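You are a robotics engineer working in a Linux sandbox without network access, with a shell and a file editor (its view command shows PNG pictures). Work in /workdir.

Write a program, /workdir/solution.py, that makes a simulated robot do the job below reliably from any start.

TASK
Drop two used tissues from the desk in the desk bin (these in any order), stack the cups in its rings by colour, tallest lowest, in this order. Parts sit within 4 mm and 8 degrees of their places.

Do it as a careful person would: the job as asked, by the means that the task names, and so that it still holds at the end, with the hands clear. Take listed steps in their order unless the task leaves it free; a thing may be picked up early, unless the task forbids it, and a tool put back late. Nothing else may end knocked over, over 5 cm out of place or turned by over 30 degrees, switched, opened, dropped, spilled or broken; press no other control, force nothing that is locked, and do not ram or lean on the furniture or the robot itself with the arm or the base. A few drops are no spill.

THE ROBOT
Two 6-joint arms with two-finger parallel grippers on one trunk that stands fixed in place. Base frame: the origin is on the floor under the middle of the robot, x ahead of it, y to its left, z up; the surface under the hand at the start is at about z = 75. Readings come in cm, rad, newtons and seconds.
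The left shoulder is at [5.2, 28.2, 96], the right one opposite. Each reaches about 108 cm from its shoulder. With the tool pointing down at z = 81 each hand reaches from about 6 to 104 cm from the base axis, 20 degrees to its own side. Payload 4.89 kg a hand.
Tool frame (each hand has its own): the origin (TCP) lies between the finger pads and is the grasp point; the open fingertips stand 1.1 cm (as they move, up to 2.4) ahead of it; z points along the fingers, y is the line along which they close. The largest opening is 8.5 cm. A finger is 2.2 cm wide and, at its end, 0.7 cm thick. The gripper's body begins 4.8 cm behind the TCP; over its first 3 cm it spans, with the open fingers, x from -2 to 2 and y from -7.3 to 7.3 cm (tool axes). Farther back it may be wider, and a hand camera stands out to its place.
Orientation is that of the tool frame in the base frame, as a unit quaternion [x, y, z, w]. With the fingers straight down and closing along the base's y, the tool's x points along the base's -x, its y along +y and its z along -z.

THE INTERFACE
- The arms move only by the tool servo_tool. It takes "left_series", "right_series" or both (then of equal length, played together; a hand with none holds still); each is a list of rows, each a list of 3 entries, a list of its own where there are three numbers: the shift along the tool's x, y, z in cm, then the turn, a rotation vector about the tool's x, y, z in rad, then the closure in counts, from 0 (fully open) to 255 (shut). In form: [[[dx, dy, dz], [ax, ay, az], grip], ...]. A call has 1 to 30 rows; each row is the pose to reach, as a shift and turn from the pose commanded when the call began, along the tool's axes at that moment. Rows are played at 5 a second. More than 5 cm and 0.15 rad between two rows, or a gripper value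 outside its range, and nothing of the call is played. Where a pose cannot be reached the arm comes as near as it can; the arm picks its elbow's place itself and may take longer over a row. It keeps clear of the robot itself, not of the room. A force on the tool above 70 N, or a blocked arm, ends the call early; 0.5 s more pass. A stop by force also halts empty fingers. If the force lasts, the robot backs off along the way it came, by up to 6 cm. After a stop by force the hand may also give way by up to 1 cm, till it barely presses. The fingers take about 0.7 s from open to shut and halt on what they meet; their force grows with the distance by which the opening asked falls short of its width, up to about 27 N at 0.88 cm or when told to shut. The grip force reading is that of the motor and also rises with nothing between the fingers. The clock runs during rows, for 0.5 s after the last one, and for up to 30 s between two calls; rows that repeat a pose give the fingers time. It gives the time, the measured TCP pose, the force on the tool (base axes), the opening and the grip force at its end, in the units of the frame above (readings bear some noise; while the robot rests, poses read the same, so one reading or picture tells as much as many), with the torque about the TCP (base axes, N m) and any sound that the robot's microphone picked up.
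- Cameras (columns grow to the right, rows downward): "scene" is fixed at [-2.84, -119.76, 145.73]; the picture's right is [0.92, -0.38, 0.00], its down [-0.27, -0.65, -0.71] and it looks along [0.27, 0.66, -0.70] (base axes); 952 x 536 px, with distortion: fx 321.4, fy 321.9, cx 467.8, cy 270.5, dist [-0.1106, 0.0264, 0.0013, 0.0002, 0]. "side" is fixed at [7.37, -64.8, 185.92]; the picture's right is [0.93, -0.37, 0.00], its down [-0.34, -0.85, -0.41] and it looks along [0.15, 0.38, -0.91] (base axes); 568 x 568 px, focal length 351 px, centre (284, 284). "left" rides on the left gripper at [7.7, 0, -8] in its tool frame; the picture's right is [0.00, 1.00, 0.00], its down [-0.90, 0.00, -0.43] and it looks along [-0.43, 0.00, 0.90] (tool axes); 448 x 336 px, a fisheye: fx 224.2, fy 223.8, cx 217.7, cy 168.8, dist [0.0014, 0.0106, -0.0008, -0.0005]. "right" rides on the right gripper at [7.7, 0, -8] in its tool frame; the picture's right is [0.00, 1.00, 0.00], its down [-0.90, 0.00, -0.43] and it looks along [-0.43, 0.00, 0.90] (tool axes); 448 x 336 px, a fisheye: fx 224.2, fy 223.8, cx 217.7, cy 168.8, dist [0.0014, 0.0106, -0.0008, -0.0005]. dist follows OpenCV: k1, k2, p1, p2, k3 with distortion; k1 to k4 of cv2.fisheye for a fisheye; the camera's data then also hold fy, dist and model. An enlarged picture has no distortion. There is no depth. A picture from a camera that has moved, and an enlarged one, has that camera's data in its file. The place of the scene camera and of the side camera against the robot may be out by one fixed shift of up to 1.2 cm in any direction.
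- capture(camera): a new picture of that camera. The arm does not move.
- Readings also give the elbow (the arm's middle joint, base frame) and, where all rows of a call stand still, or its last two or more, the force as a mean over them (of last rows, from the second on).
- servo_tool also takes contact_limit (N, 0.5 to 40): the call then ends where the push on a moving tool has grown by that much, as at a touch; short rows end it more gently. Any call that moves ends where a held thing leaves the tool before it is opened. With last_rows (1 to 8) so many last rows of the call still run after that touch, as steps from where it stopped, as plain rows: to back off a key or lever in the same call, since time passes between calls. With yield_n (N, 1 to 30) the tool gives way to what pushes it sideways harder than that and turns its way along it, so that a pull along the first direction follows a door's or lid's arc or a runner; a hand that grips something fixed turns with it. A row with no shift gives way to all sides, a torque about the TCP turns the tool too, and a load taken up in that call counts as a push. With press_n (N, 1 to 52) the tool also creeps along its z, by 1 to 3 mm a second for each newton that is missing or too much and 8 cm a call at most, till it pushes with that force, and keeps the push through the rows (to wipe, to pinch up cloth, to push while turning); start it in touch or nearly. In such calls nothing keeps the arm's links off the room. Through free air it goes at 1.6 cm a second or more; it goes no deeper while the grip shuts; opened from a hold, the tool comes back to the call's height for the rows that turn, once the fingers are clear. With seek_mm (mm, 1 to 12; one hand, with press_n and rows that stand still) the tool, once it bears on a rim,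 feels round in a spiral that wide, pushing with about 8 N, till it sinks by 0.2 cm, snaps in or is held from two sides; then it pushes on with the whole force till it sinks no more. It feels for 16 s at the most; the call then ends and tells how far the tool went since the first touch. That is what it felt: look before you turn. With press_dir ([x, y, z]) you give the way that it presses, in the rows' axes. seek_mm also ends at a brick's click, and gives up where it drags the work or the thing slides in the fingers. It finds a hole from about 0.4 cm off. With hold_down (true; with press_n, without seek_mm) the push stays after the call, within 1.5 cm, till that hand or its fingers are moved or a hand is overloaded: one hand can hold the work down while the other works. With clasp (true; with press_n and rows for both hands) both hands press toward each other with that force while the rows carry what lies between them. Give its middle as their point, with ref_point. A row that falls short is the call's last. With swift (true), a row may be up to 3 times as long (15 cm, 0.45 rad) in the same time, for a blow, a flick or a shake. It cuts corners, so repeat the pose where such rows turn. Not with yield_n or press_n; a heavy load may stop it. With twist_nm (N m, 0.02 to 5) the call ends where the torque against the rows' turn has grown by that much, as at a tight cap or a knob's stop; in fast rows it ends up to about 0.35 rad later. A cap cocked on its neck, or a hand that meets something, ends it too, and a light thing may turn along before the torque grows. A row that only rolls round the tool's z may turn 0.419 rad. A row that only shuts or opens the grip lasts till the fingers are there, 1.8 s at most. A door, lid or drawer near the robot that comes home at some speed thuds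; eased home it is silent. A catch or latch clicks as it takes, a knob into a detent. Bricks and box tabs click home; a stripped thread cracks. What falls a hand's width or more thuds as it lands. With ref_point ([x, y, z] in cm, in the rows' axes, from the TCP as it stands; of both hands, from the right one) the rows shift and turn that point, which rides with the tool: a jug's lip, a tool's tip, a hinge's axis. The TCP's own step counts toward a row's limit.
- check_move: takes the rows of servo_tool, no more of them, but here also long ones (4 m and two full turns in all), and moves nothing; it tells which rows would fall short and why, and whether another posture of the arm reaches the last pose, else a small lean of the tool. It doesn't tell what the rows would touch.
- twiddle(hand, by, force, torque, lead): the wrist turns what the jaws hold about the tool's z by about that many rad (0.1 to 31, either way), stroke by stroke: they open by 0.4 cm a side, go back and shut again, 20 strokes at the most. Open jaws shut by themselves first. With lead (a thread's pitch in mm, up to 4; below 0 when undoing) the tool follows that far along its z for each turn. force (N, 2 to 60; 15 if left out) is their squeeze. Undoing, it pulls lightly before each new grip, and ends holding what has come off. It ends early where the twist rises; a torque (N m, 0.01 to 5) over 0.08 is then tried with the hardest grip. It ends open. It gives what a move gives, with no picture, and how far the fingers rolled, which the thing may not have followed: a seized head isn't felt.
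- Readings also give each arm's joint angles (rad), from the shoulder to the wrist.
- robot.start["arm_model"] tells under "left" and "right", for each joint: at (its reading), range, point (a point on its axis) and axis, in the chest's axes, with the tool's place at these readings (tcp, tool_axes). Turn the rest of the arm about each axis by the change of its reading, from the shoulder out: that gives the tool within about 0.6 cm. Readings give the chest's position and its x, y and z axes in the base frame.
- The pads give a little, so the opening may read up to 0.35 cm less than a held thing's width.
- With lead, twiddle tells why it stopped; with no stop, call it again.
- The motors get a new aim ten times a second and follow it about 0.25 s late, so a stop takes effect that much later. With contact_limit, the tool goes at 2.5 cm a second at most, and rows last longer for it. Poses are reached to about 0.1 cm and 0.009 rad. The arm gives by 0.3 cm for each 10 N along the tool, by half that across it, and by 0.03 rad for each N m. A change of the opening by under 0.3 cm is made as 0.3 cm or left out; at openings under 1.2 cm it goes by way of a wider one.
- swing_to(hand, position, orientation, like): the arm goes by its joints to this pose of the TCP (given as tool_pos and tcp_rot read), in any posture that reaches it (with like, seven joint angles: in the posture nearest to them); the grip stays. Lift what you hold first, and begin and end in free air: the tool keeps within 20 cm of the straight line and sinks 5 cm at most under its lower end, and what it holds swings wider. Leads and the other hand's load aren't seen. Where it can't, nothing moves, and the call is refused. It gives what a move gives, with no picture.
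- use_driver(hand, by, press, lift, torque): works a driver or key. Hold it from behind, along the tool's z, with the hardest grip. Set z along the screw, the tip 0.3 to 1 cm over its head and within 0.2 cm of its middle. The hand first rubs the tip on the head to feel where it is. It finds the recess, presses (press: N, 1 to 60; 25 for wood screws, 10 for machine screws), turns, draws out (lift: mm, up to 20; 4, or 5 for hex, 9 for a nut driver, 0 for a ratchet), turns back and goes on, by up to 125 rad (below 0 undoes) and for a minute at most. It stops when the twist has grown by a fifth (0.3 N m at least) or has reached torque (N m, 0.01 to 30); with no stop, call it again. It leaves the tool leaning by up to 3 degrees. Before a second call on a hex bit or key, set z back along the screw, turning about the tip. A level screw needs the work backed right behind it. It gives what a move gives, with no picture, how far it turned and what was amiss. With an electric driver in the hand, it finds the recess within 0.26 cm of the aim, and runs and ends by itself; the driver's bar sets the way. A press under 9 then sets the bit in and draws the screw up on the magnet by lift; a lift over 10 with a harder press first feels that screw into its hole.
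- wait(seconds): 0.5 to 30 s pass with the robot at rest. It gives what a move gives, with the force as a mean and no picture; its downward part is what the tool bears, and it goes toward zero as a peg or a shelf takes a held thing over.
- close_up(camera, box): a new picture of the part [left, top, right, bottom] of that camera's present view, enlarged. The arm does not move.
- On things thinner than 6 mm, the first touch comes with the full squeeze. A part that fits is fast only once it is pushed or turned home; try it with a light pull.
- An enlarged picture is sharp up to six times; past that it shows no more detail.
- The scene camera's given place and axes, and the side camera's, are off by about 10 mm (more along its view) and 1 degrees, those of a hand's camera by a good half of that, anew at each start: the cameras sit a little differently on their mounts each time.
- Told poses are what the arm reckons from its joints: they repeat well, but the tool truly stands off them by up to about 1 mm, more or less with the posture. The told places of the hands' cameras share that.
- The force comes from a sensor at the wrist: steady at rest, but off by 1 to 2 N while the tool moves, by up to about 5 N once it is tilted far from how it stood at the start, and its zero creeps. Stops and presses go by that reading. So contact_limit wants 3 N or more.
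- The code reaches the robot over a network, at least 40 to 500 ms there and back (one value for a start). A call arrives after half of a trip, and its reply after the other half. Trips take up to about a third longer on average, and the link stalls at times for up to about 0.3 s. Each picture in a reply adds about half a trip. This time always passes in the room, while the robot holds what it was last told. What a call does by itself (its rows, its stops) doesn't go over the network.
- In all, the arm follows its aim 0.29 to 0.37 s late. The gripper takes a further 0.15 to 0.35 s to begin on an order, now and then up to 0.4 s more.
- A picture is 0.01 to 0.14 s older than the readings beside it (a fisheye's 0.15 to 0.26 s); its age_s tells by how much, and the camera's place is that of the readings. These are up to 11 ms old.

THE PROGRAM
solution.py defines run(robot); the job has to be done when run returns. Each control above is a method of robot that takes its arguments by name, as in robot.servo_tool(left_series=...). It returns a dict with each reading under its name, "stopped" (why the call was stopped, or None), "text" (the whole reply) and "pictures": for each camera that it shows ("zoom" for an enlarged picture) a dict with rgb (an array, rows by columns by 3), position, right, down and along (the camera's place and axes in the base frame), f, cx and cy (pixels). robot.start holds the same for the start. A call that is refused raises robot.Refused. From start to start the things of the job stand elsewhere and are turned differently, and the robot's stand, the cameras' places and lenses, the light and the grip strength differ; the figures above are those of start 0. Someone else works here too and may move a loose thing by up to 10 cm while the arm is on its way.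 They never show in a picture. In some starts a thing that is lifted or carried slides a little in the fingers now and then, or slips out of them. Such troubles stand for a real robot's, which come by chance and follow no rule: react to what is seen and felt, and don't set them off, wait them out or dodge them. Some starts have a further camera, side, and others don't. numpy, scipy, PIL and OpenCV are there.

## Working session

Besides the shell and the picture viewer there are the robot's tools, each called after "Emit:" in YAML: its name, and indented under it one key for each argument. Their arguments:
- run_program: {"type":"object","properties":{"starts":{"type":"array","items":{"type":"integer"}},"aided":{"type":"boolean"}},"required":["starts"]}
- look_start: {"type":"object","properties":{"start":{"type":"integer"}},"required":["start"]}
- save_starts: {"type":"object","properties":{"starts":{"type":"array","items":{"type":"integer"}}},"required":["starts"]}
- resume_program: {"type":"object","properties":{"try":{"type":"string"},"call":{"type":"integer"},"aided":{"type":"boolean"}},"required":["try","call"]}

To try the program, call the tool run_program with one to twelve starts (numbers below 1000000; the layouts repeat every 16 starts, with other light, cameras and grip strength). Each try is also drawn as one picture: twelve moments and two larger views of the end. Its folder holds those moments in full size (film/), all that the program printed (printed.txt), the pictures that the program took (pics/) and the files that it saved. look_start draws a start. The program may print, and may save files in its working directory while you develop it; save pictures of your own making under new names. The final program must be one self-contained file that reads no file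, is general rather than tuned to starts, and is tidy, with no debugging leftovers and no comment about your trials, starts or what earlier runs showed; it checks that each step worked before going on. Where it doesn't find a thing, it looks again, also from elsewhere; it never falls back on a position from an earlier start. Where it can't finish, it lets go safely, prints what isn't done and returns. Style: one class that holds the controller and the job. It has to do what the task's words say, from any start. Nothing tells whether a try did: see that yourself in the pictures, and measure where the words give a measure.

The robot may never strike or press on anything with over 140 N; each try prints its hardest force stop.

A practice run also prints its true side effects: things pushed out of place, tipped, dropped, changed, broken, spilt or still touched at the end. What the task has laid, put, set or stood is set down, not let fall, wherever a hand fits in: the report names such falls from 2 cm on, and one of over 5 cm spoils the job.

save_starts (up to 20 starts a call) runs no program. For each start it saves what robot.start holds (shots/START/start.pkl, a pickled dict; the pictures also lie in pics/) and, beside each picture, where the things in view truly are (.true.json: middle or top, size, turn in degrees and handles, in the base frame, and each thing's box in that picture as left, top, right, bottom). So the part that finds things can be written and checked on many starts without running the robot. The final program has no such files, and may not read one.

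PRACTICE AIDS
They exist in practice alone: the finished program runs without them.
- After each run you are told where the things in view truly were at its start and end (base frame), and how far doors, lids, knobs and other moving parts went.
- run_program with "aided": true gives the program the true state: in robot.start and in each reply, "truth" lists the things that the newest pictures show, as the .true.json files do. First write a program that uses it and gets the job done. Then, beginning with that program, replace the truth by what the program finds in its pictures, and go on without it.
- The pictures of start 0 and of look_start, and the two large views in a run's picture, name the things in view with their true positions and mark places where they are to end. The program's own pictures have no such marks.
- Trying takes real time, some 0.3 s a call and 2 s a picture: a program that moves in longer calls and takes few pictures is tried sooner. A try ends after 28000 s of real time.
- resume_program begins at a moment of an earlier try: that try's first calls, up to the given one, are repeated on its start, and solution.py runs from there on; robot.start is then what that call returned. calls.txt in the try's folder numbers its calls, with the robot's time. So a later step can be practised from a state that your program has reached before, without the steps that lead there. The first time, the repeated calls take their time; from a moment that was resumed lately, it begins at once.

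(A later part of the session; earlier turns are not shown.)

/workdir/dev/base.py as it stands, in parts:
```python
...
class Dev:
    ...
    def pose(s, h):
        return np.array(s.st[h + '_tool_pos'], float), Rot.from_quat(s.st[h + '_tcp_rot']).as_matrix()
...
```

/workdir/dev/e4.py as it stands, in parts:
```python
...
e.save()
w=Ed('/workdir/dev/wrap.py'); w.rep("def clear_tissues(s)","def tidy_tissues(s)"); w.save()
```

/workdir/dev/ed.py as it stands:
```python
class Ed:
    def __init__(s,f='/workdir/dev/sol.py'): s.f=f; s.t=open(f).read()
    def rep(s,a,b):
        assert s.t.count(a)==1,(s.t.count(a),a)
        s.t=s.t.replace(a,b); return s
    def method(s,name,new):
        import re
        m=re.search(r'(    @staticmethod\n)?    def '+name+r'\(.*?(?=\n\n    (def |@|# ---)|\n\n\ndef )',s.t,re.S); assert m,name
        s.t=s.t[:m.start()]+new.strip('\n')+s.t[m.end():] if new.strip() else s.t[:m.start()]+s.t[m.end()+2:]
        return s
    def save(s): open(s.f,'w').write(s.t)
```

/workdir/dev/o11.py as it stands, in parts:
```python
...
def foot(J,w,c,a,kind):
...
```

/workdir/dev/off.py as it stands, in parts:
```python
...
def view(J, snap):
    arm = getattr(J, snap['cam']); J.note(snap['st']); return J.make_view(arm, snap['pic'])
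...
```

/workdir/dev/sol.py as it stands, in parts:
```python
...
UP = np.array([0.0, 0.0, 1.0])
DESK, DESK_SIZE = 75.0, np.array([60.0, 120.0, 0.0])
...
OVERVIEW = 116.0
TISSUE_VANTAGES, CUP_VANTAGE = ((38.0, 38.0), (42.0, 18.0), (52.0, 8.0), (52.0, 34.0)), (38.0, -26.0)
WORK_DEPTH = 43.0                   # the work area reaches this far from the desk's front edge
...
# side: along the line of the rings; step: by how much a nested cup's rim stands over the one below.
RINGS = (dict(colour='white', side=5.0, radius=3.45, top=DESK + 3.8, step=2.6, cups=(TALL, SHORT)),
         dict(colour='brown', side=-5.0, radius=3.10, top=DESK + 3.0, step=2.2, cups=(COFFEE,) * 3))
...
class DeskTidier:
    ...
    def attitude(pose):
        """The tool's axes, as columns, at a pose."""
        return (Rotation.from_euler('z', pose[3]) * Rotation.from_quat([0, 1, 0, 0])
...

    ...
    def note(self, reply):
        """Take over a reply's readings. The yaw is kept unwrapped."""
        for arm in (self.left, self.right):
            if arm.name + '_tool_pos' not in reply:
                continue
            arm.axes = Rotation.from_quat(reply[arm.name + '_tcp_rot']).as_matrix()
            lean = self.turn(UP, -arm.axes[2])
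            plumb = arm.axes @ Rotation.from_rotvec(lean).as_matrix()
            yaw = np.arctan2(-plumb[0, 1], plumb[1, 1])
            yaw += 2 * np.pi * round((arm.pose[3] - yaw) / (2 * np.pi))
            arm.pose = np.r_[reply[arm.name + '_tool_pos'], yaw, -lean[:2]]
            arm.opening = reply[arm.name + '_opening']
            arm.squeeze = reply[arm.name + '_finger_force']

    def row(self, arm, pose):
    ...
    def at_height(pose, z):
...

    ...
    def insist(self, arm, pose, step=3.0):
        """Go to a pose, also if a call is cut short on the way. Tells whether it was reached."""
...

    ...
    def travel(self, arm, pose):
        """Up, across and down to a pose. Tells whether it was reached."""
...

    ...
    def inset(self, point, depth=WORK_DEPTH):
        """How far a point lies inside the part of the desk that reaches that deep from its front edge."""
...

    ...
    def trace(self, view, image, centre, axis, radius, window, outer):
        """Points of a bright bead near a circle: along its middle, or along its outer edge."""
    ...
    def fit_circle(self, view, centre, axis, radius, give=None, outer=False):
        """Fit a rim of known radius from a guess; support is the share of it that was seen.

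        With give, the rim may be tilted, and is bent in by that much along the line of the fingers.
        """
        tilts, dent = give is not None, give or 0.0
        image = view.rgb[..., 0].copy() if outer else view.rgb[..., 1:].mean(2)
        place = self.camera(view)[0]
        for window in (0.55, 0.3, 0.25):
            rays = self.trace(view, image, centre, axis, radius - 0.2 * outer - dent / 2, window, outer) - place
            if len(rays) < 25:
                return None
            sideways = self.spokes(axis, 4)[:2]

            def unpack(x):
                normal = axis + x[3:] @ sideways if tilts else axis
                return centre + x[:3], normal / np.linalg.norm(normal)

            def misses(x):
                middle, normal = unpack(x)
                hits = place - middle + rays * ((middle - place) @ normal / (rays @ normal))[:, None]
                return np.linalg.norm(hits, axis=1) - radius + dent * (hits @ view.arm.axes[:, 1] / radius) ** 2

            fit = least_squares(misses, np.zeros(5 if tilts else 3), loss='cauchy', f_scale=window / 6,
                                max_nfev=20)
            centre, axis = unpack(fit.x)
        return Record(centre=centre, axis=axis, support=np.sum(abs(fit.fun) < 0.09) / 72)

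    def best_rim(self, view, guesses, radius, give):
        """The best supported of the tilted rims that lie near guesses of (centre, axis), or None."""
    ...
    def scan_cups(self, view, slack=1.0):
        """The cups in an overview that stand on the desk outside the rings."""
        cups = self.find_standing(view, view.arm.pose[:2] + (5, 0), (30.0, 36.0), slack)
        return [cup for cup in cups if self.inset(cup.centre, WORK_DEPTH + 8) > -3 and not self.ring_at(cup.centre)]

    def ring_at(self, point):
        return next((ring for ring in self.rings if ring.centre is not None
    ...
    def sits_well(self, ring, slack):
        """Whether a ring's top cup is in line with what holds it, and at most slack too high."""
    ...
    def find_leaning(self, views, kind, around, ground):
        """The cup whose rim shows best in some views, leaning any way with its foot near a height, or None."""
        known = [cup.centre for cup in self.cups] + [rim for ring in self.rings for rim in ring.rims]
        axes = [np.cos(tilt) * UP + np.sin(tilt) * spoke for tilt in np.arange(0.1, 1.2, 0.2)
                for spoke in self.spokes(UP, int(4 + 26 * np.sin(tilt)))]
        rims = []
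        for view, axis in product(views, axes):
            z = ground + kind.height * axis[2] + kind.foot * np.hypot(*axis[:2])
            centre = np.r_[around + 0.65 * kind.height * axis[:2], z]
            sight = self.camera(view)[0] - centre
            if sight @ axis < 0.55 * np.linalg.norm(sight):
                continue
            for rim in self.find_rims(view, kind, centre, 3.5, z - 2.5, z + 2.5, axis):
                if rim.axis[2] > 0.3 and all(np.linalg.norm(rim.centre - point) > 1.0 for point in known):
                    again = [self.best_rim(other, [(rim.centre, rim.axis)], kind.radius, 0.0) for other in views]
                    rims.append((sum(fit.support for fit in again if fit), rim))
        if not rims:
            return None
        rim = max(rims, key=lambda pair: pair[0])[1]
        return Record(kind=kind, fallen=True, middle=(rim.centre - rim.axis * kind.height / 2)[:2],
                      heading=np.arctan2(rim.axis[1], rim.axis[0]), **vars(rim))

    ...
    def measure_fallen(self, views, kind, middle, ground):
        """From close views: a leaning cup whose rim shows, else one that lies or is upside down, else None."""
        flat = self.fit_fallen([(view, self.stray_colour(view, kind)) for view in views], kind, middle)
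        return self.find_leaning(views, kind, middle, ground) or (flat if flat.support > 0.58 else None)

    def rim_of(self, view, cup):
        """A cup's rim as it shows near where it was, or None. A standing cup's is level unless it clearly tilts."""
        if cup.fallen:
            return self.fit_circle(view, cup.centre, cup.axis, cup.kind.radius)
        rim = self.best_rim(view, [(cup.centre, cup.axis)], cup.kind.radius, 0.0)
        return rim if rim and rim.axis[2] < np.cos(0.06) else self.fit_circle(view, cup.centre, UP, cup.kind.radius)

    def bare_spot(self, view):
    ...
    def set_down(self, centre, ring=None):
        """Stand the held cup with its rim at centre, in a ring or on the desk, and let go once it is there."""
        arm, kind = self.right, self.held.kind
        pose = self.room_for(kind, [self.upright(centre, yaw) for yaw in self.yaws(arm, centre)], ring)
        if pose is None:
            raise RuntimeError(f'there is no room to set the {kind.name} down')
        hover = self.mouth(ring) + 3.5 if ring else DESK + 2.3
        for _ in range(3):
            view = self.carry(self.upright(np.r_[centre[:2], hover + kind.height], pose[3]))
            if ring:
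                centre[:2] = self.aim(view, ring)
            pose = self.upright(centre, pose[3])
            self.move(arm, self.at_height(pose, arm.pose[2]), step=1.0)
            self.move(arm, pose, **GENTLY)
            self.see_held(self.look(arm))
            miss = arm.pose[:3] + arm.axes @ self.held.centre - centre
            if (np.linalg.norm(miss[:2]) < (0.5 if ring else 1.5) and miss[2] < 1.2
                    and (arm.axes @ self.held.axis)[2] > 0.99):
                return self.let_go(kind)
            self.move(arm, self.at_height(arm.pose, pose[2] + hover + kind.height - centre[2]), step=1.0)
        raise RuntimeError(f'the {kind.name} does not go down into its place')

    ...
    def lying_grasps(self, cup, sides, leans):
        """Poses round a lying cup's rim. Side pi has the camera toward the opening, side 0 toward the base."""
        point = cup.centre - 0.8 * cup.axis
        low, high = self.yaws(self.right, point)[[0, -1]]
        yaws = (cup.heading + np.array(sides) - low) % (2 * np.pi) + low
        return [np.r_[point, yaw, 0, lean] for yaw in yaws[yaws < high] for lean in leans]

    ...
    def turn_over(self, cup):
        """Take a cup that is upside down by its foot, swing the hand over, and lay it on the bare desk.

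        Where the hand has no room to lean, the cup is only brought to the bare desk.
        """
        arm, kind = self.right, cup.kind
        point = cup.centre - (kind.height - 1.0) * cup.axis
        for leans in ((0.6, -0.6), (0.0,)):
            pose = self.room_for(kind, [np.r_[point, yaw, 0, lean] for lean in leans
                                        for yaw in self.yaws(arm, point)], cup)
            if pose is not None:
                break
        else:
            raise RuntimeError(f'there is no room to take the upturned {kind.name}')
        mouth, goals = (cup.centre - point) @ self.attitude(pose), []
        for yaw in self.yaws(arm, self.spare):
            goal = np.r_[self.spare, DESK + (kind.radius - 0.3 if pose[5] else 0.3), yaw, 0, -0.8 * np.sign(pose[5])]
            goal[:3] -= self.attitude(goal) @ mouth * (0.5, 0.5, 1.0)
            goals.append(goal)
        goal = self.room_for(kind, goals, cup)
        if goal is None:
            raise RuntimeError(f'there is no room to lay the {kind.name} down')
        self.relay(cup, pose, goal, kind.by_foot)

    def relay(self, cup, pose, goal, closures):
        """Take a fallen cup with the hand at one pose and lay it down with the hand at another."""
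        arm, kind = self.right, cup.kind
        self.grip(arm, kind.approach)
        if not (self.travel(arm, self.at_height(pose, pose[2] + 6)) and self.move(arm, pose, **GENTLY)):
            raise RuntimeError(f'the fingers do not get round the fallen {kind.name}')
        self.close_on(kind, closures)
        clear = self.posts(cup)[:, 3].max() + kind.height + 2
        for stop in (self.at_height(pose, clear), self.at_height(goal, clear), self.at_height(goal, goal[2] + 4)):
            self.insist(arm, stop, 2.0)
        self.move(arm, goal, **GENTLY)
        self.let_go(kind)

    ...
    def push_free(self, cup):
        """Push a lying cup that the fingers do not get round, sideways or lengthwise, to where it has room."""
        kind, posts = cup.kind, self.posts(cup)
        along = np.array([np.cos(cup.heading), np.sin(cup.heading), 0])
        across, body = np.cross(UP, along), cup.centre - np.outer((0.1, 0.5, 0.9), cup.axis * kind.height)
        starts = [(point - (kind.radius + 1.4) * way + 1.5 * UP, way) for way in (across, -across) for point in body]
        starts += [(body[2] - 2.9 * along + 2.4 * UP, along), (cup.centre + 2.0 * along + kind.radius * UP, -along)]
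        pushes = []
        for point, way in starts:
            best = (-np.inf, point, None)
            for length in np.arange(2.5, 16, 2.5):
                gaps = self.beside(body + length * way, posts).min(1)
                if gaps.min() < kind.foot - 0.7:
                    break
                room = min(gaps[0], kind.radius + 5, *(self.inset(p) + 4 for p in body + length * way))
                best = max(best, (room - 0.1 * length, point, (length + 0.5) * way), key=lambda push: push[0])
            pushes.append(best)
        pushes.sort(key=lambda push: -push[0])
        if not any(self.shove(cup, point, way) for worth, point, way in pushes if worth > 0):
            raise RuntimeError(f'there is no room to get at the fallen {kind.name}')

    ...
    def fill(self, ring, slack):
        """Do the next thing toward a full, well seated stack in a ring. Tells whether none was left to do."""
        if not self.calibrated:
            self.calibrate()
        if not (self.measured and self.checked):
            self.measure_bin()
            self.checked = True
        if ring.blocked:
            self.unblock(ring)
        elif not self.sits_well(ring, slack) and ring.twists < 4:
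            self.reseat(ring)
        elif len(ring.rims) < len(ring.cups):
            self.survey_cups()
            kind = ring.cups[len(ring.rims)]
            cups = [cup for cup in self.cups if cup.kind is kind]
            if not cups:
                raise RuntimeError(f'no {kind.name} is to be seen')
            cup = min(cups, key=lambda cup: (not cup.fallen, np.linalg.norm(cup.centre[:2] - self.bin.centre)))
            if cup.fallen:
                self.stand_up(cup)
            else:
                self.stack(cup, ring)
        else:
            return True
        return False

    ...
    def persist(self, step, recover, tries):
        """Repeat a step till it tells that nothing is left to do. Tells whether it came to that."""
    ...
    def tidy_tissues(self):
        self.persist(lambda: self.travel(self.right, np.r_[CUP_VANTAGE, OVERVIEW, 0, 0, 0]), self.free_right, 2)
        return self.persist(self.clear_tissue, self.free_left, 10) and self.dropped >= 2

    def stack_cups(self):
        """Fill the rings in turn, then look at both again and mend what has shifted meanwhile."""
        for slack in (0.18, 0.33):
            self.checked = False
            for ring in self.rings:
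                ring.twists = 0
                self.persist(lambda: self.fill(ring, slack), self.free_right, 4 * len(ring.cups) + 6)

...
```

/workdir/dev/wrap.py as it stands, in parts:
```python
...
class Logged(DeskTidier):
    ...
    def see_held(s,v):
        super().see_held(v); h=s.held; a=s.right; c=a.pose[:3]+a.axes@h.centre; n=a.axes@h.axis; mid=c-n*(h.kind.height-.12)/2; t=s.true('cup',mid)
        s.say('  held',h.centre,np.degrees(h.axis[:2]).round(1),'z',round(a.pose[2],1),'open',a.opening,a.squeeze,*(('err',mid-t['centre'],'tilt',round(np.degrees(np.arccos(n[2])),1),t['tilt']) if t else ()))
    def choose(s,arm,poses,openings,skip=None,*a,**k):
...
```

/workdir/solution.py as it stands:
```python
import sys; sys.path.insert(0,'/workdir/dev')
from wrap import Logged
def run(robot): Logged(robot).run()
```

```bash
cd /workdir; python3 - <<'E'
import sys; sys.path.insert(0,'dev')
from ed import Ed
e=Ed()
e.rep("""            rays = self.trace(view, image, centre, axis, radius - 0.2 * outer - dent / 2, window, outer) - place
""","""            bead = radius - 0.2 * outer - dent / 2
            rays = self.trace(view, image, centre, axis, bead, window, outer) - place
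""")
e.rep("""                return np.linalg.norm(hits, axis=1) - radius + dent * (hits @ view.arm.axes[:, 1] / radius) ** 2
""","""                bent = radius - dent * (hits @ view.arm.axes[:, 1] / radius) ** 2
                return np.linalg.norm(hits, axis=1) - bent
""")
e.rep("""        return [cup for cup in cups if self.inset(cup.centre, WORK_DEPTH + 8) > -3 and not self.ring_at(cup.centre)]
""","""        return [cup for cup in cups
                if self.inset(cup.centre, WORK_DEPTH + 8) > -3 and not self.ring_at(cup.centre)]
""")
e.rep('''"""The cup whose rim shows best in some views, leaning any way with its foot near a height, or None."""''',
      '''"""The leaning cup with its foot near a height whose rim shows best in some views, or None."""''')
e.rep("""                    again = [self.best_rim(other, [(rim.centre, rim.axis)], kind.radius, 0.0) for other in views]
""","""                    guess = [(rim.centre, rim.axis)]
                    again = [self.best_rim(other, guess, kind.radius, 0.0) for other in views]
""")
e.rep('''"""From close views: a leaning cup whose rim shows, else one that lies or is upside down, else None."""''',
      '''"""From close views: a leaning cup whose rim shows, else one that lies or is upturned, or None."""''')
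e.rep('''"""A cup's rim as it shows near where it was, or None. A standing cup's is level unless it clearly tilts."""''',
      '''"""A cup's rim near where it was, or None. A standing cup's is level unless it clearly tilts."""''')
e.rep("""        return rim if rim and rim.axis[2] < np.cos(0.06) else self.fit_circle(view, cup.centre, UP, cup.kind.radius)
""","""        if rim and rim.axis[2] < np.cos(0.06):
            return rim
        return self.fit_circle(view, cup.centre, UP, cup.kind.radius)
""")
e.rep('''"""Stand the held cup with its rim at centre, in a ring or on the desk, and let go once it is there."""''',
      '''"""Stand the held cup with its rim at centre, in a ring or on the desk, and only then let go."""''')
e.rep('''"""Poses round a lying cup's rim. Side pi has the camera toward the opening, side 0 toward the base."""''',
      '''"""Poses round a lying cup's rim. Side pi has the camera toward its mouth, side 0 toward its foot."""''')
e.rep("""        mouth, goals = (cup.centre - point) @ self.attitude(pose), []
""","""        mouth, goals = (cup.centre - point) @ self.attitude(pose), []
        height = DESK + (kind.radius - 0.3 if pose[5] else 0.3)
""")
e.rep("""np.r_[self.spare, DESK + (kind.radius - 0.3 if pose[5] else 0.3), yaw,""","""np.r_[self.spare, height, yaw,""")
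e.rep("""        for stop in (self.at_height(pose, clear), self.at_height(goal, clear), self.at_height(goal, goal[2] + 4)):
            self.insist(arm, stop, 2.0)
""","""        for stop, z in ((pose, clear), (goal, clear), (goal, goal[2] + 4)):
            self.insist(arm, self.at_height(stop, z), 2.0)
""")
e.rep('''"""Push a lying cup that the fingers do not get round, sideways or lengthwise, to where it has room."""''',
      '''"""Push a lying cup that the fingers do not get round to where it has room."""''')
e.rep("""        starts = [(point - (kind.radius + 1.4) * way + 1.5 * UP, way) for way in (across, -across) for point in body]
        starts += [(body[2] - 2.9 * along + 2.4 * UP, along), (cup.centre + 2.0 * along + kind.radius * UP, -along)]
""","""        starts = [(point - (kind.radius + 1.4) * way + 1.5 * UP, way)
                  for way in (across, -across) for point in body]
        starts += [(body[2] - 2.9 * along + 2.4 * UP, along),
                   (cup.centre + 2.0 * along + kind.radius * UP, -along)]
""")
e.rep("""            cup = min(cups, key=lambda cup: (not cup.fallen, np.linalg.norm(cup.centre[:2] - self.bin.centre)))
""","""            cups.sort(key=lambda cup: np.linalg.norm(cup.centre[:2] - self.bin.centre))
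            cup = max(cups, key=lambda cup: cup.fallen)
""")
e.rep("""        self.persist(lambda: self.travel(self.right, np.r_[CUP_VANTAGE, OVERVIEW, 0, 0, 0]), self.free_right, 2)
""","""        aside = np.r_[CUP_VANTAGE, OVERVIEW, 0, 0, 0]
        self.persist(lambda: self.travel(self.right, aside), self.free_right, 2)
""")
e.rep("""            arm.squeeze = reply[arm.name + '_finger_force']
""","")
e.rep("""top=DESK + 3.8, step=2.6,""","""top=DESK + 3.8, step=2.65,""")
e.rep("""        elif not self.sits_well(ring, slack) and ring.twists < 4:""","""        elif ring.twists < 4 and not self.sits_well(ring, slack + 0.04 * ring.twists):""")
e.rep("""for slack in (0.18, 0.33):""","""for slack in (0.12, 0.27):""")
e.save()
s=open('dev/wrap.py').read().replace("a.opening,a.squeeze","a.opening,s.robot.st.get('right_finger_force')")
open('dev/wrap.py','w').write(s)
E
awk '{ if (length($0)>110) print FNR": "$0 }' dev/sol.py; python3 -c "import sys; sys.path.insert(0,'dev'); import sol"; cp dev/sol.py solution.py
```

```text
(no output)
```

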